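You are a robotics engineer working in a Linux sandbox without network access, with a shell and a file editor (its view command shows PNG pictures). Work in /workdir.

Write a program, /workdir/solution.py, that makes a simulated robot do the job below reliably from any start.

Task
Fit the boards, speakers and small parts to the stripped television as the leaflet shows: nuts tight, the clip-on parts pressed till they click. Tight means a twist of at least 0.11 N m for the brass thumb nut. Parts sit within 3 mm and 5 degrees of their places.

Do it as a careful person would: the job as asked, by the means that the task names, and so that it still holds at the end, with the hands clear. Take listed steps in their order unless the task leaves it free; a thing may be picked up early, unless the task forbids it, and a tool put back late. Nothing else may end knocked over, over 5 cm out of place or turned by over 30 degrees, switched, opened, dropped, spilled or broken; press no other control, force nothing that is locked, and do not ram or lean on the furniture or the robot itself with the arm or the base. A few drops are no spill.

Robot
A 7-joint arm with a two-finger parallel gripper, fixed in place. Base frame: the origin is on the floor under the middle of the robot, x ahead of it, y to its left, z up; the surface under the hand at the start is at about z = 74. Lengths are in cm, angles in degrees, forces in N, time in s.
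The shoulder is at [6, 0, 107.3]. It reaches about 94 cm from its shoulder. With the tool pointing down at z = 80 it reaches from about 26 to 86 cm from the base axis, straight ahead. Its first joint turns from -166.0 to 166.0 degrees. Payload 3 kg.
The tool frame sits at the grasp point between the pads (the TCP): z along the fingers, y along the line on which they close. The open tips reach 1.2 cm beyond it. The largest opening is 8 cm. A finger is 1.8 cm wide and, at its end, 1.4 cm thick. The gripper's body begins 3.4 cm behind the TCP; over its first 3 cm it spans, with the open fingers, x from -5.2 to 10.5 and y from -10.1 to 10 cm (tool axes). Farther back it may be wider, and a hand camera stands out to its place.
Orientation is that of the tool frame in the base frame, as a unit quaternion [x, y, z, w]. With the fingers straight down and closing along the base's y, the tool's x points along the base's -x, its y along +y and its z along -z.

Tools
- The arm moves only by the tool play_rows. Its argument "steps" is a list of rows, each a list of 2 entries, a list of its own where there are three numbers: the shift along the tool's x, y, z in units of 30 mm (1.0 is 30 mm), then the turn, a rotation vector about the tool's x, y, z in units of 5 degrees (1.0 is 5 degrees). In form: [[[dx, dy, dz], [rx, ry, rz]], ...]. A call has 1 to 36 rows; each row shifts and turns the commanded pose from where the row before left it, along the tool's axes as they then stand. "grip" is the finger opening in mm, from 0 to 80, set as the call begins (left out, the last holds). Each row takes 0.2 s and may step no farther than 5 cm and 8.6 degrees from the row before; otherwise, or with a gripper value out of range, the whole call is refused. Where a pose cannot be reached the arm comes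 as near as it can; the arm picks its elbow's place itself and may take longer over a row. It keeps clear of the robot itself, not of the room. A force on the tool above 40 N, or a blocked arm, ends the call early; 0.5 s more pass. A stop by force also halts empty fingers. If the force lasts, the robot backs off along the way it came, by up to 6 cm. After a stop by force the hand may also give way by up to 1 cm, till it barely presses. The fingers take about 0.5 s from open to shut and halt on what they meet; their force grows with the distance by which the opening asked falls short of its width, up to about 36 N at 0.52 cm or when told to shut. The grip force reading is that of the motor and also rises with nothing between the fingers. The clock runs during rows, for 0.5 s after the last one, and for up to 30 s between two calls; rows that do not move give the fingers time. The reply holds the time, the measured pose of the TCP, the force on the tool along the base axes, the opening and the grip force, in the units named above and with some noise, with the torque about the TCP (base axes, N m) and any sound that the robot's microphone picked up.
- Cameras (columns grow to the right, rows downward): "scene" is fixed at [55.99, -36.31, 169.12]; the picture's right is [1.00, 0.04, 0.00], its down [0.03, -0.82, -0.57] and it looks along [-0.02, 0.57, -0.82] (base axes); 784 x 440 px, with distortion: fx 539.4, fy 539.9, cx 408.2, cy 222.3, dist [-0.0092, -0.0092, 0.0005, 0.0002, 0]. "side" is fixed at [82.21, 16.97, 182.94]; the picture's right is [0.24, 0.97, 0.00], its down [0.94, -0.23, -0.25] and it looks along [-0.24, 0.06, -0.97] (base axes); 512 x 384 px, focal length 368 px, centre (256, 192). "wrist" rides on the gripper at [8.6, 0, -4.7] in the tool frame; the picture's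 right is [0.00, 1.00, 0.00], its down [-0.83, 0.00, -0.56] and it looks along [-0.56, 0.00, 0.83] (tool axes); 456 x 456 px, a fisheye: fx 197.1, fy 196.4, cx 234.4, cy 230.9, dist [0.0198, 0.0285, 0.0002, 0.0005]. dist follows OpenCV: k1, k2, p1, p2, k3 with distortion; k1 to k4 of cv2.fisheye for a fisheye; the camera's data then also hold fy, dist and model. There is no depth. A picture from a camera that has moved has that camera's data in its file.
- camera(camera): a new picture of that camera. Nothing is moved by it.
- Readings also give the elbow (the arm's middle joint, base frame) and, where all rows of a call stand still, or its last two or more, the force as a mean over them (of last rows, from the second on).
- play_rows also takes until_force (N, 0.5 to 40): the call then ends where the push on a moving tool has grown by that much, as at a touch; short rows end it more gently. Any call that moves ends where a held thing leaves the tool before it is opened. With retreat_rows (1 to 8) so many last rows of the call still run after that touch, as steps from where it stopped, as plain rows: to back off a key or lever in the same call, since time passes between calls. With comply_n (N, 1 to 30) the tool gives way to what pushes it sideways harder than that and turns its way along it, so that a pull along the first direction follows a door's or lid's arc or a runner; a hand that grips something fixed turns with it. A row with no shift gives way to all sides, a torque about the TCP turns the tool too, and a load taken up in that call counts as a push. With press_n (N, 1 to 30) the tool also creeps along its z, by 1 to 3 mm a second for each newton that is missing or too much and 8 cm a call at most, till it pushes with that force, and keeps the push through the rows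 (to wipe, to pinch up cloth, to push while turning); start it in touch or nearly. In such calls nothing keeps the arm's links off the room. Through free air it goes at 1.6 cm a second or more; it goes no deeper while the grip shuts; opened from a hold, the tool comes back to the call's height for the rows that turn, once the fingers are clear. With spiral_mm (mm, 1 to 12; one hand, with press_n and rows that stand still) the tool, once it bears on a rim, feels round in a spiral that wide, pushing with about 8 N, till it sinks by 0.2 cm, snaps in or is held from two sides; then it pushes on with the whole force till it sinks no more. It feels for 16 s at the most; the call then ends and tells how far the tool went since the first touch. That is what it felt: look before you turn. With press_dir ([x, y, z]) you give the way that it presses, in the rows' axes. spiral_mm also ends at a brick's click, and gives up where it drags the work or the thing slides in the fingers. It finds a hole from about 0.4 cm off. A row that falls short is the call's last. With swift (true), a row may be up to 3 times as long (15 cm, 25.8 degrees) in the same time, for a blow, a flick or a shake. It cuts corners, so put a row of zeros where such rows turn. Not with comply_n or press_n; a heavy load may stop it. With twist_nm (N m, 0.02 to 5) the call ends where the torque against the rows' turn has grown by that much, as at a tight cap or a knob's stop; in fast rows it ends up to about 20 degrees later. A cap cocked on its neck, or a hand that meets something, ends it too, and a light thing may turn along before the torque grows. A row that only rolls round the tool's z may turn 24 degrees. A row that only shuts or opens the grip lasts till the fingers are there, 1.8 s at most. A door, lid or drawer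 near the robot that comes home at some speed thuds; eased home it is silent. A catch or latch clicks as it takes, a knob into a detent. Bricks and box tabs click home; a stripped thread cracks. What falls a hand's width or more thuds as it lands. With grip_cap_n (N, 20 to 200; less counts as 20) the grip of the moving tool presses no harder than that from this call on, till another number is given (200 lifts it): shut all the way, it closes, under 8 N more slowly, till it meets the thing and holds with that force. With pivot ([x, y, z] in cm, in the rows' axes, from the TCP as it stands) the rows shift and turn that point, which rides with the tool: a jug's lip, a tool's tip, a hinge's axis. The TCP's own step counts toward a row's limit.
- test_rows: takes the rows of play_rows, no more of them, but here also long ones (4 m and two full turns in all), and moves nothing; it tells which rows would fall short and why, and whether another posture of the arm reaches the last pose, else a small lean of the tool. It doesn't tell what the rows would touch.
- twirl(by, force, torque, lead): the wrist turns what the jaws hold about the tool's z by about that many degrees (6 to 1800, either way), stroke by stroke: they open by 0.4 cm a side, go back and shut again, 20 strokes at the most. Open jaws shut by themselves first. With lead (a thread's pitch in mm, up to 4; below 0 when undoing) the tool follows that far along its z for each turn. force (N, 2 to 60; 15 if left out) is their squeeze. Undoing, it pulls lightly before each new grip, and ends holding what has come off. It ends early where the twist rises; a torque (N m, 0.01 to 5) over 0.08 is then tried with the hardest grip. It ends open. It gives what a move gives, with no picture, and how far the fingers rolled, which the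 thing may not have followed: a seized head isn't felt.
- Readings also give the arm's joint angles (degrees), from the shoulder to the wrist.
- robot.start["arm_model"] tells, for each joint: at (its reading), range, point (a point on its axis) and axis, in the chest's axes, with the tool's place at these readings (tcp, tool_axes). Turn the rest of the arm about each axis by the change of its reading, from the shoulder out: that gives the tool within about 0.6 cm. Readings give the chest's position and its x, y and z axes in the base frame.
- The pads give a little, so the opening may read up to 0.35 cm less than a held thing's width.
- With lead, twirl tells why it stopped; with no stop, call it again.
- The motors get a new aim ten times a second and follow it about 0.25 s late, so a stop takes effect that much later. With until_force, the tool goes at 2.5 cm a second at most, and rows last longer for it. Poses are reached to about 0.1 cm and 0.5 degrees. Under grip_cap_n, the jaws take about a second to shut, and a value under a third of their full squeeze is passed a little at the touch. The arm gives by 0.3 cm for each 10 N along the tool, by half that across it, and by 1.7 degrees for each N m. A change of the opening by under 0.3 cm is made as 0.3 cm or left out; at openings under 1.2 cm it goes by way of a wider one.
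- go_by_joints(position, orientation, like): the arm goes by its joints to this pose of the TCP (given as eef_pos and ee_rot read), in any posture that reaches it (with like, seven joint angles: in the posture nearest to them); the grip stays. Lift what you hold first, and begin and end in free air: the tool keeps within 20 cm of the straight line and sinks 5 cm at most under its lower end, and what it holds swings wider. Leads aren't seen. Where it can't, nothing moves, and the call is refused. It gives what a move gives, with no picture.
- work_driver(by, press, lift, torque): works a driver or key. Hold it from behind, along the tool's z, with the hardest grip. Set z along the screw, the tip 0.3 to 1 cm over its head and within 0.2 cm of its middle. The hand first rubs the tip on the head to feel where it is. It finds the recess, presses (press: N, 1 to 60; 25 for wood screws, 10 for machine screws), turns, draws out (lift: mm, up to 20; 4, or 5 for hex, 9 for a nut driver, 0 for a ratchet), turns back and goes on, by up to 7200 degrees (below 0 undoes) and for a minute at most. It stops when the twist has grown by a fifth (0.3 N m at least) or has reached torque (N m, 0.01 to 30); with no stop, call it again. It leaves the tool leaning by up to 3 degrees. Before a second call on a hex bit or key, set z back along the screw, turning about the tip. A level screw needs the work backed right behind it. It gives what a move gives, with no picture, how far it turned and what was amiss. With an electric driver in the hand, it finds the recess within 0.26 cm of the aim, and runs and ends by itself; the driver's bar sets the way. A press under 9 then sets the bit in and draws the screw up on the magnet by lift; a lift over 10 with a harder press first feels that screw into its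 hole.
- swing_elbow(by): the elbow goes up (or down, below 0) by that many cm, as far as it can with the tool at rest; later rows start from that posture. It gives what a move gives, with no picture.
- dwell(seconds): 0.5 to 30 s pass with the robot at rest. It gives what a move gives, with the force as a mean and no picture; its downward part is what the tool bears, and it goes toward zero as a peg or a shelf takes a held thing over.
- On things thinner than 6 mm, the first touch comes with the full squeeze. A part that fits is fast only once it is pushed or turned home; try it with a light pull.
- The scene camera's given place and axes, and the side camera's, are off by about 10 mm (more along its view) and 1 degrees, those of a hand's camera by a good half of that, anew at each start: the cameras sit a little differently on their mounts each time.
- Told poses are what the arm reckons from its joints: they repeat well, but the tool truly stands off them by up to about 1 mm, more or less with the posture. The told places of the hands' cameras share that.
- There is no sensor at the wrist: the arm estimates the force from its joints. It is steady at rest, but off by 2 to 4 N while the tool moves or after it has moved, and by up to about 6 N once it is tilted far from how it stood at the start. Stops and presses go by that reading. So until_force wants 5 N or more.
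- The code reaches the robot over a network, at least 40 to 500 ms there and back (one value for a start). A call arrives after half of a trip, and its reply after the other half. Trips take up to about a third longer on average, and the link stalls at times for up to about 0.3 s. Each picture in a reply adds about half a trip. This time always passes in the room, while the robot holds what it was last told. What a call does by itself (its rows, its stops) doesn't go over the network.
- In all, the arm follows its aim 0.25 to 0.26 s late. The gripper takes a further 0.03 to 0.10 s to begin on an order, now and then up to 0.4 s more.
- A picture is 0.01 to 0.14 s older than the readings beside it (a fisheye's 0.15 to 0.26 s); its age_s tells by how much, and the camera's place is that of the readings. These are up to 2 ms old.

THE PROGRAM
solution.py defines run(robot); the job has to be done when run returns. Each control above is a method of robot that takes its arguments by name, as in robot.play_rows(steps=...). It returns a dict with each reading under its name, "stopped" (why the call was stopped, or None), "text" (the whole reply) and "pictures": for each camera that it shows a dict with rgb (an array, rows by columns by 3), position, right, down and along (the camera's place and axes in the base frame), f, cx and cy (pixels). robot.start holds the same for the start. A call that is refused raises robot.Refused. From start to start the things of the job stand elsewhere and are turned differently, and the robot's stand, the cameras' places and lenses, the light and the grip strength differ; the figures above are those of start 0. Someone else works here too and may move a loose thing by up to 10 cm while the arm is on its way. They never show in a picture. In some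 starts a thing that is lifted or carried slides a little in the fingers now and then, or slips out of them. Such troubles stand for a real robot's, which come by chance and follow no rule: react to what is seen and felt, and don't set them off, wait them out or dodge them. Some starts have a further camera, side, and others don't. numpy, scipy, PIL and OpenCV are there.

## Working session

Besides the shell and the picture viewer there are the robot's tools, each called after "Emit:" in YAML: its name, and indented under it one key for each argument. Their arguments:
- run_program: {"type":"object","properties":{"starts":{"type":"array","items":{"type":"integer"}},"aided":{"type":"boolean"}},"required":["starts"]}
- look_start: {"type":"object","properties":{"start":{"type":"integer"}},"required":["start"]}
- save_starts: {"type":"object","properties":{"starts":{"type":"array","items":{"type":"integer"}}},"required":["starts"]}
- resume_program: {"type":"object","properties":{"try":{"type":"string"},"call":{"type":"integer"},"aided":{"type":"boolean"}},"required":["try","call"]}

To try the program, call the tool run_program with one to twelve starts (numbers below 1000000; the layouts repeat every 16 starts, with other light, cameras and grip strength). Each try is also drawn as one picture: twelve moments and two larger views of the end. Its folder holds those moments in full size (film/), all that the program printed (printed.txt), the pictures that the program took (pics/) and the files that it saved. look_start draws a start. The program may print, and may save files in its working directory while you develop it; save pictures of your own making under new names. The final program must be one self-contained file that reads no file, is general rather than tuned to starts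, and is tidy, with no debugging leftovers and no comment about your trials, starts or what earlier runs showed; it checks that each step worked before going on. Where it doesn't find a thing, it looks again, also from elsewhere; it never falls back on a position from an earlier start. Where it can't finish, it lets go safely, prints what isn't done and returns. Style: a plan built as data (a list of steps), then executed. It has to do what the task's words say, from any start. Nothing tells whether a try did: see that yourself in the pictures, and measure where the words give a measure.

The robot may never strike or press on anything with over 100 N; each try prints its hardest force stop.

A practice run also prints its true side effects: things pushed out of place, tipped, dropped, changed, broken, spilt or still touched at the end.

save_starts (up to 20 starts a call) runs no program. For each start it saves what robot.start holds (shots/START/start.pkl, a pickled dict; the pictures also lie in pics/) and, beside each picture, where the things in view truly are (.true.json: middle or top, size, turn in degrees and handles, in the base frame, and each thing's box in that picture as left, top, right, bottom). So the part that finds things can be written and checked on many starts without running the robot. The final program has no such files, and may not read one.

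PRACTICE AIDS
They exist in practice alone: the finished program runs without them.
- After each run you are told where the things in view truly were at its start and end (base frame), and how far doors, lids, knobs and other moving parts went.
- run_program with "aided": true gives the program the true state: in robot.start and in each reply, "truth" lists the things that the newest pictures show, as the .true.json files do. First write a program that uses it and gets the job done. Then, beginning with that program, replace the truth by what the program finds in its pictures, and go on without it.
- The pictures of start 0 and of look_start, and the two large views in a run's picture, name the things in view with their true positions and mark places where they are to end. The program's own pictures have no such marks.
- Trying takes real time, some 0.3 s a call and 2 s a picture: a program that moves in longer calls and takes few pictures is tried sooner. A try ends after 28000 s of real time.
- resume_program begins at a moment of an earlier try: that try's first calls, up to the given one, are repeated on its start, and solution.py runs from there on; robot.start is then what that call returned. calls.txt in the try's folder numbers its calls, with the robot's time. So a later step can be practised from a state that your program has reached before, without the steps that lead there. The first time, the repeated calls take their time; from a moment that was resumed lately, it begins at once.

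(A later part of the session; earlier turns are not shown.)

```bash
cd /workdir; cat dev/m3_find.py dev/m3b_search.py dev/m3c_parts.py
```

```text
def spot_chassis(views):
    """Rough pose of the chassis, as a grey rectangle with green mat on three sides, and a score."""
    step, reach = 1.0, 120
    grid = plane_grid(pose(Z * 76.8), -reach, reach, -reach, reach, step)
    green, grey, seen = np.zeros((3, *grid.shape[:2]), np.float32)
    for view in views:
        pixels = view.project(grid)
        usable = (np.linalg.norm(pixels - view.c, axis=-1) < 215) & (pixels[..., 1] < 295)
        r, g, b = np.moveaxis(np.log(sample(view.rgb, pixels) + 6.0), -1, 0)
        green += usable * (g - np.maximum(r, b) > 0.07)
        grey += usable * (g - np.maximum(r, b) < 0.05) * (abs(b - r) < 0.22)
        seen += usable
    contrast = (green - grey) / np.maximum(seen, 1)
    best = (-1, None)
    for yaw in range(0, 360, 3):
        u, v, _ = np.moveaxis(plane_grid(pose(axes=turn(Z, -yaw)), -32, 33, -32, 33, step), -1, 0)
        inside = (abs(u) < 20.6) & (abs(v) < 12.2) & ~((abs(u) < 14) & (abs(v) < 6))
        around = (abs(u) < 26) & (v > -18) & (v < 11) & ((abs(u) > 21.2) | (v < -12.8))
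        kernel = around / around.sum() - inside / inside.sum()
        score = cv2.filter2D(contrast, -1, kernel.astype(np.float32), borderType=cv2.BORDER_CONSTANT)
        at = np.unravel_index(score.argmax(), score.shape)
        if score[at] > best[0]:
            best = (float(score[at]), pose(grid[at], turn(Z, yaw)))
    return best


def calibrate(views, frame):
    """The camera's true mount and the chassis's pose, from views of the bare chassis; its height is known."""
    spread = np.array([0.6] * 3 + [0.012] * 3 + [0.004, 1.5, 1.5] + [2, 2, 1e-3, 1e-5, 1e-5, 0.05])
    x = np.zeros(len(spread))

    def errors(x):
        for view in views:
            view.correct(x[:9])
        return np.concatenate([m.errors(frame @ twist(x[9:])) for m in marks])

    for reach in (20, 12, 8, 4, 2, 2):
        marks = [Marks(view, CHASSIS, frame @ twist(x[9:]), [], reach, spacing=3) for view in views]
        weights = np.concatenate([m.weight for m in marks])
        x = adjust(errors, weights, x, spread, reach / 3.3)[0]
        misfit = np.median(abs(errors(x))[weights > 0.5])
    return x[:9], frame @ twist(x[9:]), misfit
# ---------------------------------------------------------------- finding parts by their colours

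def sphere_points(count):
    z = 1 - (2 * np.arange(count) + 1) / count
    around = np.arange(count) * math.pi * (3 - math.sqrt(5))
    return np.stack([np.sqrt(1 - z * z) * np.cos(around), np.sqrt(1 - z * z) * np.sin(around), z], 1)


SIDES = sphere_points(260).astype(np.float32)
RIM = len(STUFFS)   # marks a point just outside a part's outline


class Aspects:
    """A solid as it shows from every side: sample points within its outline and, each fourth, just outside."""

    def __init__(self, solid, count=600, size=64):
        chance = np.random.default_rng(0)
        rim = min(0.2 + 0.04 * solid.radius, 0.4)
        steps = np.linspace(-1, 1, size) * (solid.radius + rim)
        cell, tables = steps[1] - steps[0], []
        for side in SIDES:
            right = unit(np.cross(side, (0.3, 0.5, 0.8)))
            grid = steps[:, None, None] * right + steps[None, :, None] * np.cross(side, right)
            grid = grid.reshape(-1, 3) + chance.uniform(-cell / 2, cell / 2, (size * size, 3))
            eye = side * (14 + solid.radius)
            rays = unit(grid - eye)
            depth, stuff, normal = solid.cast(eye + solid.centre, rays)
            away, nearest = distance_transform_edt((stuff < 0).reshape(size, size), return_indices=True)
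            depth, away = depth.reshape(size, size)[tuple(nearest)].ravel(), away.ravel() * cell
            inside, outside = np.flatnonzero(stuff >= 0), np.flatnonzero((stuff < 0) & (away < rim + cell / 2))
            picks = np.resize(chance.permutation(inside), count)
            picks[3::4] = np.resize(chance.permutation(outside), count // 4)
            areas = np.where(stuff[picks] < 0, 4 * 0.6, 4 / 3) * len(inside) * cell * cell
            tables.append((eye + rays[picks] * depth[picks, None], normal[picks], areas, stuff[picks]))
        self.points, self.normals, self.areas, stuff = (np.array(column, np.float32) for column in zip(*tables))
        self.stuff = np.where(stuff < 0, RIM, stuff).astype(int)
        self.main = np.bincount(self.stuff[self.stuff < RIM]).argmax()


def draw(view, scene):
    """Depth, stuff and whether the surface faces aside, for each pixel of a view of the hand and a scene."""
    pixels = np.stack(np.meshgrid(*[np.arange(0.5, len(view.rgb), 2)] * 2), -1)
    view.bundle = view.bundle or Bundle(view.eye, view.rays(pixels))
    depth, stuff, flank = view.bundle.cast([(hand_in_view(view.opening), view.tool)] + scene)
    depth = np.where(in_picture(view, pixels), depth, 0).astype(np.float32)
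    return [a.repeat(2, 0).repeat(2, 1) for a in (depth, stuff, flank)]


class Evidence:
    """How much better each stuff of a kind explains each pixel of a view than the known scene does."""

    def __init__(self, view, scene, kind):
        self.view, self.aspects = view, kind.aspects
        self.depth, stuff, flank = depth, _, _ = draw(view, scene)
        colours = log_colour(cv2.GaussianBlur(view.rgb, (0, 0), 0.6))
        plain = (stuff <= STUFFS.index("table")) & ~flank & (self.depth > 0)
        cast = np.median(colours[plain] - log_colour(COLOURS)[stuff[plain]], axis=0) if plain.sum() > 500 else 0
        shade = shades(colours - cast)
        known = np.maximum(looks_like(shade, stuff, flank), np.where(stuff >= STUFFS.index("paper"), 4.5, 1))
        window = 4.2 * kind.solid.radius * view.f[0] / np.quantile(depth[np.isfinite(depth) & (depth > 8)], 0.15)
        if window < 200:
            around = shades(log_colour(cv2.medianBlur(view.rgb, int(window) | 1)) - cast)
            known = np.maximum(known, likeness(shade, around, 0.2, 0.05))
        self.gain = np.zeros((RIM + 1, 2, *stuff.shape), np.float32)
        for own, aside in itertools.product(set(kind.solid.stuff) - {UNKNOWN}, (0, 1)):
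            self.gain[own, aside] = np.clip((looks_like(shade, own, aside) - known) / 5, -0.7, 1)
        self.gain[RIM] = -np.maximum(self.gain[self.aspects.main].max(0), 0)

    def weigh(self, axes, centres, count):
        """For each pose: the pixels that it explains, and the pixels that it covers."""
        view, aspects = self.view, self.aspects
        axes, towards, camera = (a.astype(np.float32) for a in (axes, view.eye - centres, view.T[:3, :3]))
        side = ((towards[:, None] @ axes)[:, 0] @ SIDES.T).argmax(1)
        q = aspects.points[side, :count] @ (axes.transpose(0, 2, 1) @ camera) - (towards @ camera)[:, None]
        x, y = (np.clip(a + 0.5, 0, len(self.depth) - 1).astype(int) for a in view.pixel(q))
        stuff, flank = aspects.stuff[side, :count], (aspects.normals[side, :count] @ axes[:, 2, :, None])[..., 0] < 0.5
        weight = aspects.areas[side, :count] * (np.sqrt((q * q).sum(-1)) < self.depth[y, x] + 0.8)
        weight = weight * np.where(np.append(MIRRORS, False)[stuff] & flank, 0.2, 1)
        scale = view.f[0] ** 2 / (towards * towards).sum(1) / count
        return (weight * self.gain[stuff, flank * 1, y, x]).sum(1) * scale, (weight * (stuff < RIM)).sum(1) * scale


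def climb(evidence, axes, centres, radius, play, keep, rounds=7):
    """Improve a crowd of poses by trial and error; gives the best, with what each explains and covers."""
    chance = np.random.default_rng(1)
    first_axes, first_centres = axes, centres

    def weigh(axes, centres, origin, count):
        explained, covered = np.sum([e.weigh(axes, centres, count) for e in evidence], 0)
        tilt = 1 - (axes[:, 2] * first_axes[origin, 2]).sum(1)
        lift = (centres[:, 2] - first_centres[origin, 2]) ** 2
        return explained - covered * (0.6 * tilt + 0.04 * lift), covered

    origin = np.arange(len(axes))
    for stage in range(rounds):
        count, share = min(60 + 80 * stage, 600), 0.62 ** stage
        merit, covered = weigh(axes, centres, origin, count)
        best = np.argsort(-merit)[:max(keep, int(len(merit) * 0.55))] if stage else np.arange(len(merit))
        axes, centres, origin, merit, covered = (a[best] for a in (axes, centres, origin, merit, covered))
        for _ in range(8 + stage):
            free = chance.random((len(axes), 6)) < 0.5
            move = chance.normal(size=free.shape) * free * share
            shift = move[:, :3] * (play, play, min(play, 0.35))
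            spin = Rotation.from_rotvec(move[:, 3:] * (0.2, 0.2, 0.22) * min(1, 4 / radius) ** 0.5).as_matrix()
            tried, covers = weigh(spin @ axes, centres + shift, origin, count)
            better = tried > merit
            axes = np.where(better[:, None, None], spin @ axes, axes)
            centres = centres + shift * better[:, None]
            merit, covered = np.where(better, tried, merit), np.where(better, covers, covered)
    best = np.argsort(-merit)
    return axes[best], centres[best], merit[best], covered[best]
# ---------------------------------------------------------------- the parts

UPRIGHT, FLIPPED, ON_END = np.eye(3), turn(X, 180), turn(Y, 90)
ON_FRONT, ON_BACK = turn(X, 90), turn(X, -90)


class Pinch:
    """A box within a part whose two faces across one axis the pads can take; a higher cost makes it a later choice."""

    def __init__(self, axis, xs, ys, zs, cost=0):
        ends = np.array([xs, ys, zs], float)
        self.axis, self.mid, self.cost = np.array(axis), ends.mean(1), cost
        size = ends[:, 1] - ends[:, 0]
        self.width = size @ self.axis
        first, second = np.diag(size)[self.axis == 0]
        ticks = np.linspace(-0.47, 0.47, 16)
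        self.face = (ticks[:, None, None] * first + ticks[None, :, None] * second).reshape(-1, 3)
        self.area = size.prod() / self.width


def pinches(axes, xs, ys, zs, cost=0):
    return [Pinch(axis, xs, ys, zs, cost + 0.1 * k) for k, axis in enumerate(axes)]


class Kind:
    """A sort of part, in a frame under its middle that stands as the chassis's does once it is fitted.

    `rests` are the ways it can lie; it looks the same after each 1/`folds` of a turn (0: any turn).
    """

    def __init__(self, name, pieces, rests, folds, pinches=()):
        self.name, self.solid, self.rests, self.folds, self.pinches = name, Solid(pieces), rests, folds, pinches

    def aspects(self):
        return Aspects(self.solid)

    def skin(self):
        """Points all over its surface."""
        inner = self.aspects.stuff[:, :3] < RIM
        return self.aspects.points[:, :3][inner] + self.solid.centre

    def twins(self, T):
        """The poses in which it looks the same as in T."""
        if not self.folds:
            level = np.cross(T[:3, 2], Z) if abs(T[2, 2]) < 0.9 else np.cross(T[:3, 2], X)
            T = pose(T[:3, 3], np.array([np.cross(unit(level), T[:3, 2]), unit(level), T[:3, 2]]).T)
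        count = self.folds or (24 if abs(T[2, 2]) > 0.9 else 1)
        poses = [T @ pose(axes=turn(Z, 360 * k / count)) for k in range(count)]
        if FLIPPED is not self.rests[-1] and not self.folds:
            poses += [P @ pose(2 * self.solid.centre, FLIPPED) for P in poses]
            poses = [P for P in poses if P[2, 2] > -0.5]
        return poses

    def apart(self, A, B):
        """Distance between the middles and angle (degrees) of two poses, as far as they differ for this kind."""
        distance = np.linalg.norm(apply(A, self.solid.centre) - apply(B, self.solid.centre))
        return distance, min(gap(T, B)[1] if self.folds else angle(T[:3, 2], B[:3, 2]) for T in self.twins(A))


def dot(stuff, x, y, diameter, z):
    return post(stuff, x, y, diameter, (z - 0.02, z + 0.004))


def holes(places, z, diameter=0.37):
    return [dot("hole", x, y, diameter, z) for x, y in places]


SPACER = Kind(
    "nylon spacer", [post("white", 0, 0, 1.2, (0, 1.2)), post("hole", 0, 0, 0.42, (-0.004, 1.204))],
    [UPRIGHT, ON_FRONT], 0, pinches([Y], (-0.2, 0.2), (-0.6, 0.6), (0, 1.2)))
NUT = Kind(
    "thumb nut",
    [post("brass", 0, 0, 1.62, (0.4, 1.4)), post("brass", 0, 0, 1.1, (0, 0.4)), post("hole", 0, 0, 0.42, (-0.004, 1.404))],
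    [UPRIGHT, ON_FRONT, FLIPPED], 0, pinches([Y], (-0.2, 0.2), (-0.81, 0.81), (0.4, 1.4)))
MAIN_BOARD = Kind(
    "main board",
    [block("green", 0, 0, 14, 10, (0, 0.16)), block("charcoal", -0.8, 0.8, 1.9, 1.9, (0.16, 0.27)),
     block("metal", 3.8, 0, 2.2, 2.6, (0.16, 1.1)), post("unknown", 3.8, 0, 0.88, (1.1, 1.86)),
     block("charcoal", 0, -3, 4.56, 1.26, (0.16, 1.1))]
    + [post("unknown", x, -3, 0.8, (1.1, 1.86)) for x in (-1.5, 0, 1.5)]
    + [block("metal", 6.4, 2 * s, 1.2, 1.5, (0.16, 0.68)) for s in BOTH]
    + [post("white", -0.8 + 1.7 * s, 0.8, 0.26, (0.16, 0.87)) for s in BOTH] + holes(corners(0, 0, 6, 4), 0.16),
    [UPRIGHT], 1,
    pinches([Y], (-2.28, 2.28), (-3.63, -2.37), (0.16, 1.1)) + pinches([X], (2.7, 4.9), (-1.3, 1.3), (0.16, 1.1), 0.2)
    + pinches([Y], (2.7, 4.9), (-1.3, 1.3), (0.16, 1.1), 0.7) + pinches([X], (-2.28, 2.28), (-3.63, -2.37), (0.16, 1.1), 1))
SUPPLY_BOARD = Kind(
    "supply board",
    [block("tan", 0, 0, 11.2, 8.8, (0, 0.16)), block("charcoal", 0, 0, 3.16, 1.38, (0.16, 2.5)),
     block("yellow", 0, 0, 2.04, 2.66, (0.63, 2.35)), post("charcoal", -3.3, 0.8, 1.7, (0.16, 2.38)),
     dot("metal", -3.3, 0.8, 1.35, 2.38), block("yellow", -2.8, -2.2, 1.74, 0.76, (0.16, 1.4)),
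     block("unknown", 0, 3.4, 4.2, 0.7, (0.16, 1.5))]
    + [post("unknown", x, y, 0.72, (0.16, 1.36)) for x, y in ((3.4, 1.4), (3.4, -0.2), (2.2, -2.8))]
    + holes(corners(0, 0, 4.8, 3.6), 0.16),
    [UPRIGHT], 1,
    pinches([Y], (-1.02, 1.02), (-1.33, 1.33), (0.63, 2.35)) + pinches([Y], (-3.5, -3.1), (-0.05, 1.65), (0.3, 2.38), 1.5))
TIMING_BOARD = Kind(
    "timing board",
    [block("blue", 0, 0, 5.6, 3.4, (0, 0.16)), block("white", 0, 0.6, 3, 0.9, (0.16, 1.06)),
     block("grey", 0, 0.6, 2.58, 0.24, (1.04, 1.064)), block("charcoal", 0, -0.8, 1, 0.8, (0.16, 0.23))]
    + holes([(-2.2, 0), (2.2, 0)], 0.16, 0.32),
    [UPRIGHT], 1, pinches([Y, X], (-1.5, 1.5), (0.15, 1.05), (0.16, 1.06)))
SHIELD = Kind(
    "tin shield",
    [block("metal", 0, 0, 7, 4.8, (0, 1.98))]
    + holes(itertools.product(np.linspace(-2.4, 2.4, 7), np.linspace(-1.2, 1.2, 4)), 1.98, 0.25),
    [UPRIGHT], 2, pinches([Y, X], (-3.5, 3.5), (-2.4, 2.4), (0, 1.98)))
HEAT_SINK = Kind(
    "heat sink", [block("black", 0, 0, 4.2, 2.6, (0, 0.2)), block("black", 0, 0, 2.4, 2.6, (0.2, 1.6))],
    [UPRIGHT, ON_FRONT, FLIPPED], 2, pinches([Y, X], (-1.2, 1.2), (-1.3, 1.3), (0.2, 1.6)))
SPEAKER = Kind(
    "speaker",
    [box("charcoal", (-4.68, 4.68), (-1.2, -1), (0, 2.38)), box("charcoal", (-2.98, 2.98), (-1, 0.98), (0, 2.38)),
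     boss("metal", 0, 1.2, 2, (0.98, 1.38))]
    + [piece for x in (-3.85, 3.85) for piece in (post("charcoal", x, 0, 1.68, (0, 1.5)), post("grey", x, 0, 1.1, (1.5, 1.59)))]
    + holes([(-3.85, 0), (3.85, 0)], 1.59, 0.4),
    [UPRIGHT, ON_FRONT, ON_BACK, FLIPPED], 1,
    pinches([Y], (-0.8, 0.8), (-1.2, 1.38), (0.4, 2)) + pinches([Z, X], (-2.98, 2.98), (-1, 0.98), (0, 2.38), 0.2))
INLET = Kind(
    "mains inlet", [block("white", 0, 0, 2.76, 1.74, (0.02, 2.18))] + holes([(-0.43, 0), (0.43, 0)], 2.18, 0.95),
    [UPRIGHT, ON_FRONT, ON_END, FLIPPED], 2, pinches([Y, X, Z], (-1.38, 1.38), (-0.87, 0.87), (0, 2.18)))
SADDLE = Kind(
    "cable saddle",
    [block("yellow", 0, 0, 2.18, 1.16, (0, 0.7)), block("yellow", 0, 0, 2.18, 0.8, (1.7, 1.9))]
    + [block("yellow", 0.99 * s, 0, 0.2, 0.8, (0.7, 1.7)) for s in BOTH],
    [UPRIGHT, ON_FRONT, ON_END, FLIPPED], 2,
    pinches([X, Z], (-1.09, 1.09), (-0.4, 0.4), (0, 1.9)) + pinches([Y], (-1.09, 1.09), (-0.58, 0.58), (0, 0.7), 0.5))
KEY_BLOCK = Kind(
    "key block",
    [block("red", 0, 0, 4.14, 1.52, (0, 1.8))] + [post("white", 0.7 * k, 0, 0.45, (1.8, 1.93)) for k in range(-2, 3)],
    [UPRIGHT, ON_FRONT, ON_END, FLIPPED], 2, pinches([Y, X], (-2.07, 2.07), (-0.76, 0.76), (0, 1.8)))
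SOCKET_PLATE = Kind(
    "socket plate", [block("charcoal", 0, 0, 0.4, 11, (0, 3.4))],
    [UPRIGHT], 2, pinches([X], (-0.2, 0.2), (-5.5, 5.5), (0, 3.4)))
LEAFLET = Kind("leaflet", [block("paper", 0, 0, 41.8, 30.6, (-0.2, 0))], [turn(X, 60.3)], 1)
```

```bash
cd /workdir; cat dev/m4_world.py dev/m5_hand.py dev/m6_eyes.py
```

```text
# ---------------------------------------------------------------- what is where

class Part:
    """One part: its kind, its pose as last seen, and whether it has been fitted."""

    def __init__(self, kind, T=None):
        self.kind, self.T, self.fitted = kind, T, False

    @property
    def centre(self):
        return apply(self.T, self.kind.solid.centre)


class Sighting:
    """A pose that would explain some pictures: how many pixels it explains, and what share of its own."""

    def __init__(self, kind, axes, centre, merit, covered):
        self.T = pose(centre - axes @ kind.solid.centre, axes)
        self.centre, self.merit, self.share = centre, merit, merit / max(covered, 30)


class Relief:
    """The heights of a scene, as seen from above."""

    STEP, CORNER = 0.25, np.array([-72, -32])

    def __init__(self, frame):
        self.local = inverse(frame)
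        self.grid = plane_grid(frame, self.CORNER[0], 72, self.CORNER[1], 42, self.STEP)
        eye = frame[:3, 3] + 1e4 * Z
        self.bundle = Bundle(eye, unit(self.grid - eye))
        self.heights = self.padded = None

    def show(self, scene):
        depth = self.bundle.cast(scene)[0]
        heights = self.bundle.eye[2] + depth * self.bundle.rays[:, 2].reshape(depth.shape)
        self.heights = np.maximum(heights, 0).astype(np.float32)
        self.padded = cv2.dilate(self.heights, disc(0.75 / self.STEP))
        return self

    def clearance(self, points):
        """How far the lowest of some points is over what lies under or close beside it."""
        cells = np.rint((apply(self.local, points)[..., :2] - self.CORNER) / self.STEP).astype(int)
        cells = np.clip(cells, 0, np.array(self.padded.shape[::-1]) - 1)
        return (points[..., 2] - self.padded[cells[..., 1], cells[..., 0]]).min(-1)


def disc(radius):
    return cv2.getStructuringElement(cv2.MORPH_ELLIPSE, (2 * round(radius) + 1,) * 2)


class World:
    """The bench as far as it is known. `frame` is the chassis's pose."""

    def __init__(self, frame):
        self.frame = frame
        self.fixed = [(BENCH, frame), (CHASSIS, frame)]
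        self.parts = []
        self.map = Relief(frame)

    def relief(self, *without):
        return self.map.show(self.scene(*without))

    def find_leaflet(self, views):
        """Add the leaflet, which leans somewhere behind the chassis, to the fixed things."""
        evidence = [Evidence(view, self.fixed, LEAFLET) for view in views]
        trials = np.array(list(itertools.product(np.arange(-12, 12.1, 1.5), np.arange(21, 32.0), range(-18, 19, 3))))
        axes = np.array([self.frame[:3, :3] @ turn(Z, yaw) @ LEAFLET.rests[0] for yaw in trials[:, 2]])
        centres = apply(self.frame, trials * (1, 1, 0) + 11.4 * Z)
        best = sum(e.weigh(axes, centres, 300)[0] for e in evidence).argmax()
        self.fixed.append((LEAFLET.solid, pose(centres[best], axes[best])))

    def scene(self, *without):
        return self.fixed + [(p.kind.solid, p.T) for p in self.parts if p.T is not None and p not in without]

    def floor(self, points):
        """Height of whatever would bear a part at each point."""
        bearers = self.fixed[:2] + [(p.kind.solid, p.T) for p in self.parts if p.fitted and p.kind.solid.radius > 4]
        heights = [solid.top(apply(inverse(T), points)) + T[2, 3] for solid, T in bearers]
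        return np.maximum(np.max(heights, 0), self.frame[2, 3] + TABLE_TOP)

    def lay(self, kind, spot, rests):
        """Every way in which a kind could lie at a spot, as axes and centres."""
        yaws = np.arange(0, 360, 20)
        axes = np.array([self.frame[:3, :3] @ turn(Z, yaw) @ rest for rest in rests
                         for yaw in (yaws if kind.folds or abs(rest[2, 2]) < 0.5 else [0] * 4)])
        points = spot + (kind.skin[::3] - kind.solid.centre) @ axes.transpose(0, 2, 1)
        rise = np.quantile(self.floor(points) - points[..., 2], 0.98, axis=1)
        return axes, spot + rise[:, None] * Z

    def likely_spots(self, kind, evidence, count, near=None, reach=0):
        """Places on the bench where the views show a patch of the kind's main colour and about its size."""
        step, solid = 0.4, kind.solid
        grid = plane_grid(self.frame, -55, 60, -25, 22, step)
        grid[..., 2] = self.floor(grid) + min(solid.high[2] * 0.8, 1.5)
        total, weight = np.zeros((2, *grid.shape[:2]), np.float32)
        for e in evidence:
            pixels, away = e.view.project(grid), np.linalg.norm(grid - e.view.eye, axis=-1)
            seen = (away < sample(e.depth, pixels) + 0.8) * (25 / away) ** 5
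            total += seen * sample(np.maximum(e.gain[kind.aspects.main].max(0), 0), pixels)
            weight += seen
        colour = total / (weight + 0.02)
        inner, outer = (cv2.GaussianBlur(colour, (0, 0), size * solid.radius / step) for size in (0.35, 1.0))
        score, spots = inner - outer, []
        for leaflet, T in self.fixed[2:]:
            local = apply(inverse(T), grid)
            score[(abs(local[..., 0]) < leaflet.high[0] + 1.5) & (local[..., 2] < 1)] = 0
        if near is not None:
            score[np.linalg.norm((grid - near)[..., :2], axis=-1) > reach] = 0
        while len(spots) < count and score.max() > 0.02:
            spots.append(grid[np.unravel_index(score.argmax(), score.shape)])
            score[np.linalg.norm((grid - spots[-1])[..., :2], axis=-1) < 0.5 + 0.7 * solid.radius] = 0
        return spots

    def sighting(self, kind, evidence, spot, rests):
        """The pose near a spot that best explains the colours of the views."""
        solid = kind.solid
        useful = [e for e in evidence if np.linalg.norm(e.view.project(spot) - e.view.c) < 226]
        useful = sorted(useful, key=lambda e: np.linalg.norm(e.view.eye - spot))[:4] or evidence
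        found = climb(useful, *self.lay(kind, spot, rests), solid.radius, 0.3 * solid.radius, 10)
        return Sighting(kind, *(column[0] for column in found))

    def search(self, kind, views, count, without=(), near=None, reach=0):
        """The best sightings of a kind, at different places."""
        scene = self.scene(*without)
        evidence = [Evidence(view, scene, kind) for view in views]
        spots = self.likely_spots(kind, evidence, count, near, reach)
        found = []
        for seen in sorted((self.sighting(kind, evidence, spot, kind.rests) for spot in spots), key=lambda s: -s.share):
            if all(np.linalg.norm(seen.centre - other.centre) > 0.8 * kind.solid.radius for other in found):
                found.append(seen)
        return found

    def identify(self, part, views):
        """The pose that best fits some views of a part, its score, and by how much that beats any other pose."""
        kind, solid, scene = part.kind, part.kind.solid, self.scene(part)
        evidence = [Evidence(view, scene, kind) for view in views]
        spread = np.array([0.15 + 0.06 * solid.radius] * 3 + [8] * 3)
        fits = []
        for rest in kind.rests:
            T = fit(views, solid, self.sighting(kind, evidence, part.centre, [rest]).T, scene, spread, (8, 4)).T
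            middle, up = pose(apply(T, solid.centre)), T[:3, np.argmax(abs(T[2, :3]))]
            for yaw in (0, 180, 90, 270) if abs(T[2, 2]) < 0.7 else (0, 180)[:1 + (kind.folds == 1)]:
                fits.append(fit(views, solid, middle @ pose(axes=turn(up, yaw)) @ inverse(middle) @ T, scene, spread))
        poses = np.array([f.T for f in fits])
        centres = poses[:, :3, :3] @ solid.centre + poses[:, :3, 3]
        explained, covered = np.sum([e.weigh(poses[:, :3, :3], centres, 600) for e in evidence], 0)
        found, sought = np.array([(f.found, f.sought) for f in fits]).T
        lead = explained.argmax()
        scores = explained / max(covered[lead], 30) + (found - 0.15 * sought) / sought[lead] + 0.15
        best = scores.argmax()
        rivals = [score for score, T in zip(scores, poses) if kind.apart(T, poses[best])[1] > 25]
        return fits[best], scores[best], scores[best] - max(rivals, default=0)
# ---------------------------------------------------------------- the hand's bulk

TIP, FINGER_WIDTH = 1.2, 1.8
FINGER_STEPS = ((1.4, TIP), (1.75, 0.6), (2.2, -0.4), (2.7, -1.3))   # thickness, and how far ahead it reaches


def crust(xs, ys, zs, step=0.9):
    """Points over the faces of a box."""
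    ticks = [np.linspace(a, b, math.ceil((b - a) / step) + 1) for a, b in (xs, ys, zs)]
    points = np.stack(np.meshgrid(*ticks), -1).reshape(-1, 3)
    return points[((points == points.min(0)) | (points == points.max(0))).any(1)]


BODY = np.vstack([crust((-2.2, 2.2), (-10.2, 10.2), (-4.5, -3.4)), crust((-5.2, 3.3), (-10.2, 10.2), (-10, -4.5), 1.2),
                  crust((3.3, 9.9), (-1.8, 1.8), (-9, -5.1)), crust((-6, 6), (-8, 8), (-28, -10), 3)])


def finger_points(opening):
    return np.array([(x, side * (opening / 2 + y), z) for side in BOTH for x in (-0.9, 0, 0.9)
                     for y, z in ((0, TIP),) + FINGER_STEPS])


def bulk(opening):
    return np.vstack([BODY, finger_points(opening)])


# ---------------------------------------------------------------- choosing a grip

LEANS = (0, 12, -12, 22, -22, 33, -33, 41, 50)   # degrees about the closing line; above 0 the camera's side is up
ROOMS = ((0.6, 0.3, 0), (0.4, 0.2, 0.15), (0.25, 0.1, 0.5))   # gap beside each pad, clearance, and the cost of so little


class Grip:
    """A way to hold a part: the tool's pose in the part's frame, and the opening to come and go with."""

    def __init__(self, pinch, G, opening, cost):
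        self.pinch, self.G, self.opening, self.cost = pinch, G, opening, cost


def settle_fingers(pinch, axes, scene):
    """The best grip with given axes of the tool that keeps the fingers off a scene, all in the part's frame."""
    T = pose(pinch.mid, axes)
    xs, ys = np.arange(-3, 3.01, 0.1), np.arange(0.06, 3.7, 0.1)
    grid = np.stack(np.meshgrid(xs, np.concatenate([ys, -ys]), [0]), -1)[:, :, 0]
    grid[..., 1] += np.sign(grid[..., 1]) * pinch.width / 2
    eye = apply(T, -1e4 * Z)
    depth = cast_scene(scene, eye, unit(apply(T, grid) - eye).reshape(-1, 3))[0]
    depth = depth.reshape(2, len(ys), len(xs)).min(0) - 1e4
    across, _, ahead = (pinch.face @ axes).T
    best = None
    for spare, clear, price in ROOMS:
        spare = min(spare, (8 - pinch.width) / 2)
        fronts = np.max([np.where(ys < thick + spare + clear, reach, -9) for thick, reach in FINGER_STEPS], 0)
        free = np.minimum(depth - fronts[:, None], 9).min(0)
        half = round((FINGER_WIDTH / 2 + clear) / 0.1)
        deepest = np.lib.stride_tricks.sliding_window_view(free, 2 * half + 1).min(1) - clear / 2 - 0.07
        x = xs[half:-half, None] + np.zeros(8)
        z = np.minimum(deepest[:, None], ahead.min() + 0.9) - np.arange(8) * 0.15
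        on_pad = (abs(across - x[..., None]) < FINGER_WIDTH / 2) & (abs(ahead - z[..., None] - 0.3) < 0.9)
        share = on_pad.mean(-1) * pinch.area / min(pinch.area, 1.5)
        cost = 2 * (1 - np.minimum(share, 0.8)) ** 2 - 0.1 * share + 0.15 * abs(x) + 0.03 * z + price + pinch.cost
        at = np.unravel_index(cost.argmin(), cost.shape)
        if share[at] > 0.2 and (best is None or cost[at] < best.cost):
            best = Grip(pinch, T @ pose((x[at], 0, z[at])), pinch.width + 2 * spare, cost[at])
    return best


def approaches(part):
    """Each way to come at a part from above: its pose, the pinch, the tool's axes in its frame, and the lean."""
    for T in part.kind.twins(part.T):
        for pinch, side in itertools.product(part.kind.pinches, BOTH):
            closing = side * pinch.axis
            if abs(T[2, :3] @ closing) < 0.6 and (side > 0 or part.kind.folds or abs(T[2, 2]) < 0.9):
                down = -T[2, :3] * (pinch.axis == 0)
                down = np.sign(down) * (abs(down) == abs(down).max())
                for lean in LEANS:
                    yield T, pinch, np.array([np.cross(closing, down), closing, down]).T @ turn(Y, lean), lean


def lean_of(axes):
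    return math.degrees(math.atan2(axes[2, 0], -axes[2, 2]))


class Planner:
    """Chooses how to take a part and where it goes, within the arm's reach and clear of everything."""

    def __init__(self, world, linkage, part):
        self.world, self.linkage, self.part = world, linkage, part
        self.scene, self.relief = world.scene(part), world.relief(part)

    def strain(self, T):
        """The cost of bringing the tool to a pose along its z, and of lifting it from there."""
        if self.relief.clearance(apply(T, BODY)) < 0.3:
            return math.inf
        return max(self.linkage.strain(P) for P in (T, T @ pose(-3 * Z), raised(T, 3)))

    def best(self, options):
        """The cheapest of (cost, pose, pinch, axes, goal, scene round the goal) whose fingers have room."""
        found, lowest = None, math.inf
        for cost, T, pinch, axes, goal, round_goal in sorted(options, key=lambda option: option[0] + option[2].cost):
            if cost + pinch.cost > lowest:
                break
            rough = T @ pose(pinch.mid, axes) @ pose(-Z)
            if self.linkage.strain(rough) > 3:
                continue
            scene = [(self.part.kind.solid, pose())] + [(solid, inverse(T) @ P) for solid, P in self.scene]
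            grip = settle_fingers(pinch, axes, scene + [(solid, inverse(goal) @ P) for solid, P in round_goal])
            if grip and cost + grip.cost < lowest:
                cost += grip.cost + self.strain(T @ grip.G) + (self.strain(goal @ grip.G) if round_goal is self.scene else 0)
                if cost < lowest:
                    found, lowest = (T, grip, goal), cost
        return found, lowest

    def to_seat(self, seat, steepest):
        """A pose of the part, a grip and a goal that take it to its seat in one go, with their cost."""
        kind, options = self.part.kind, []
        for T, pinch, axes, lean in approaches(self.part):
            slant = angle(axes[:, 2], -Z)
            for goal in kind.twins(seat) if slant <= steepest else ():
                turned = gap(T, goal)[1]
                if kind.folds or turned % 60 < 16:
                    options.append((slant / 12 + turned / 600, T, pinch, axes, goal, self.scene))
        return self.best(options)

    def to_bench(self):
        """A pose of the part, a grip, and the part's axes when it is set down again, upright or as nearly so as may be."""
        options = []
        for T, pinch, axes, lean in approaches(self.part):
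            for quarter in (0, 90, -90):
                wanted = lean + quarter
                reached = np.clip(wanted, min(LEANS), max(LEANS))
                rest = downward(0) @ turn(Y, wanted) @ axes.T
                if abs(wanted - reached) < 16 and any(np.allclose(rest[2], r[2] * (s, s, 1), atol=0.1)
                                                      for r in self.part.kind.rests for s in BOTH):
                    goal = downward(0) @ turn(Y, reached) @ axes.T
                    goal = pose(-Z * (self.part.kind.skin @ goal[2]).min(), goal)
                    cost = 4 * (1 - rest[2, 2]) + abs(wanted - reached) / 12 + (abs(lean) + abs(reached)) / 200
                    options.append((cost + (quarter == 0) * (rest[2, 2] < 0.5), T, pinch, axes, goal, [(FLOOR, pose())]))
        return self.best(options)

    def free_place(self, lying, G, near):
        """A pose like `lying` on an open piece of the mat, which the tool at G in the part's frame reaches."""
        relief, kind, mat = self.relief, self.part.kind, self.world.fixed[0][1][2, 3] + MAT_TOP
        room = distance_transform_edt(abs(relief.heights - mat) < 0.1)[::6, ::6] * relief.STEP
        spots = relief.grid[::6, ::6] * (1, 1, 0) + mat * Z
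        out = np.linalg.norm((spots - self.linkage.shoulder)[..., :2], axis=-1)
        costs = (np.linalg.norm(spots - near, axis=-1) / 25 + abs(out - 52) / 12
                 + np.maximum(kind.solid.radius + 3 - room, 0))
        open_enough = room > kind.solid.radius + 1
        found, lowest = None, math.inf
        for cost, spot in sorted(zip(costs[open_enough], spots[open_enough]), key=lambda pair: pair[0])[:80]:
            for yaw in range(0, 360, 20) if cost < lowest else ():
                T = pose(spot, turn(Z, yaw)) @ shifted(lying, -apply(lying, kind.solid.centre) * (1, 1, 0))
                if relief.clearance(apply(T @ G, finger_points(4))) > 0.05:
                    total = cost + self.strain(T @ G) + self.awkwardness(T)
                    if total < lowest:
                        found, lowest = T, total
        return found

    def awkwardness(self, T):
        """A part that is not yet upright is best left with its top toward the side or away from the robot."""
        outward = unit((T[:3, 3] - self.linkage.shoulder) * (1, 1, 0))
        return 1 - T[:3, 2] @ outward if abs(T[2, 2]) < 0.5 else 0


FLOOR = Solid([block("mat", 0, 0, 40, 40, (-1, 0))])
# ---------------------------------------------------------------- getting about and looking

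REST = 6   # still rows after which the arm is steady enough for a picture


class Scout:
    """Takes the hand about the bench, clear of what is on it, and finds things."""

    def __init__(self, robot):
        self.arm = Arm(robot)
        self.world = None
        self.held = self.in_hand = None

    def travel(self, goal, rest=REST, **options):
        """Go to a pose, high enough over everything on the way."""
        arm, frame = self.arm, self.world.frame
        relief = self.world.relief(self.held)
        points = bulk(max(arm.opening, options.get("grip", 0) / 10))
        if self.held:
            points = np.vstack([points, apply(self.in_hand, self.held.kind.skin)])

        def needs(*poses):
            """For the poses along a way, their heights and the heights that they need."""
            way = [T for A, B in zip(poses, poses[1:]) for T in arm.between(A, B, 1.2, 7)]
            heights = np.array([T[2, 3] for T in way])
            return heights, heights + 1.2 - [relief.clearance(apply(T, points)) for T in way]

        for _ in range(3):
            start = arm.aim
            front = [shifted(T, frame[:3, 1] * min(-4 - apply(inverse(frame), T[:3, 3])[1], 0)) for T in (start, goal)]
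            heights, needed = needs(start, goal)
            way = [start, goal]
            if (needed > heights).any():
                height, detour = needed.max(), needs(start, *front, goal)[1].max()
                if detour < height - 4:
                    way, height = [start, *front, goal], detour
                way = [raised(T, max(height - T[2, 3], 0)) for T in way] + [goal]
            way = [T for before, T in zip([start] + way, way) if max(gap(before, T)) > 0.01] or [goal]
            pace = dict(step=4.5, degrees=8) if self.held else dict(step=9, degrees=20, swift=True)
            if arm.go(*way, eased=True, rest=rest, **pace, **options):
                return arm.lift_elbow()
            if arm.reply["stopped"]:
                break
        raise Trouble(f"the arm did not get where it was sent ({arm.reply['stopped'] or 'out of reach'})")

    def vantage(self, spot, distance, earlier=(), slants=(45, 33)):
        """A tool pose from which the camera sees a spot, from as new a side as may be."""
        arm, relief, points = self.arm, self.world.relief(self.held), bulk(8)
        outward = heading(spot - arm.shoulder)
        choices = []
        for roll, slant, lean, more in itertools.product(range(90, 361, 30), (*slants, 15, 0, -12), (0, 20, -20), (0, 3, 6)):
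            axes = downward(outward + roll)
            side = turn(axes[:, 1], -slant) @ Z
            axes = turn(turn(Z, outward) @ Y, -lean) @ axes
            T = pose(spot + side * (distance + more) - axes @ CAMERA, axes)
            if angle(-side, axes @ (-0.56, 0, 0.83)) < 48:
                novelty = min([angle(side, view.eye - spot) for view in earlier] + [70])
                cost = abs(arm.split(T)[6] - arm.split(arm.aim)[6]) / 25 + abs(lean) / 2 + 3 * more - novelty
                choices.append((cost + 12 * (slant not in slants), len(choices), T))
        for _, _, T in sorted(choices):
            if relief.clearance(apply(T, points)) > 1.2 and arm.linkage.strain(T) < 0.7:
                return T
        raise Trouble("there is no place to look from")

    def look_round(self, spot, distance, count, views=(), slants=(45, 33)):
        """Views of a spot from several sides."""
        views = list(views)
        while len(views) < count:
            self.travel(self.vantage(spot, distance, views, slants), grip=80)
            views.append(self.arm.look())
        return views

    def find_chassis(self):
        """The rough pose of the chassis, looked for from the start's place and then round the robot."""
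        arm = self.arm
        views = [arm.look()]
        outward = heading(arm.tool[:3, 3] - arm.shoulder)
        for aside in (-35, -70, -105, 35, None):
            score, frame = spot_chassis(views)
            if score > 0.6:
                return frame
            if aside is not None:
                place = arm.shoulder * (1, 1, 0) + turn(Z, outward + aside) @ (45, 0, 108)
                arm.go(pose(place, downward(outward + aside + 180)), rest=REST)
                views.append(arm.look())
        raise Trouble("the television is nowhere to be seen")

    def look_over(self, frame, u, v, height, yaw=0, tilt=(0, 0, 0)):
        """A view from over a point of the chassis's plane toward its back, if the arm gets there."""
        axes = downward(yaw - 90)
        T = frame @ pose((u, v, height) - axes @ CAMERA, axes @ Rotation.from_rotvec(tilt, degrees=True).as_matrix())
        if self.arm.linkage.strain(T) > 1.5:
            return []
        self.travel(T, grip=80)
        return [self.arm.look()]

    def get_bearings(self):
        """Find the chassis, feel its height and calibrate the camera on it; gives the views that this took."""
        arm = self.arm
        frame = self.find_chassis()
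        self.world = World(frame)
        views = self.look_over(frame, 0, -18, 32)
        frame = spot_chassis(views)[1] if views else frame
        self.world = World(frame)
        views += self.look_over(frame, -19, -18, 22) + self.look_over(frame, 0, -18, 22) + self.look_over(frame, 19, -18, 22)
        self.world.find_leaflet(views)
        for place in CALIBRATION_PLACES:
            views += self.look_over(frame, *place)
        over = frame @ pose((11.5, -6.5, TIP + 1.5), downward(-90))
        self.travel(raised(over, 3), rest=0, grip=0)
        arm.go(over, rest=3)
        touched = not arm.go(raised(over, -4), step=0.15, until_force=6)
        frame = raised(frame, arm.tool[2, 3] - TIP - frame[2, 3])
        arm.go(raised(over, 3))
        arm.mount, frame, misfit = calibrate(views, frame)
        if not touched or misfit > 0.6:
            raise Trouble("the camera could not be calibrated on the chassis")
        self.world = World(frame)
        self.world.find_leaflet(views[:4])
        return views[:4]

    def survey(self):
        """Views of the two ends of the bench."""
        frame, views = self.world.frame, []
        for side in (1, -1):
            views += self.look_over(frame, 38 * side, -18, 22)
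            views += self.look_round(apply(frame, (36 * side, 7, 0)), 23, 1, slants=(15, 0))
        return views


# the camera's place over the chassis, and the turn and tilt of the tool
CALIBRATION_PLACES = [(0, -4, 20, -80), (0, -12, 20, 0, (25, 0, 0)), (0, -12, 20, 0, (-25, 0, 0)),
                      (0, -8, 20, 0, (0, 25, 0)), (0, -4, 20, 80), (-11, -7, 12), (11, -7, 12)]
```

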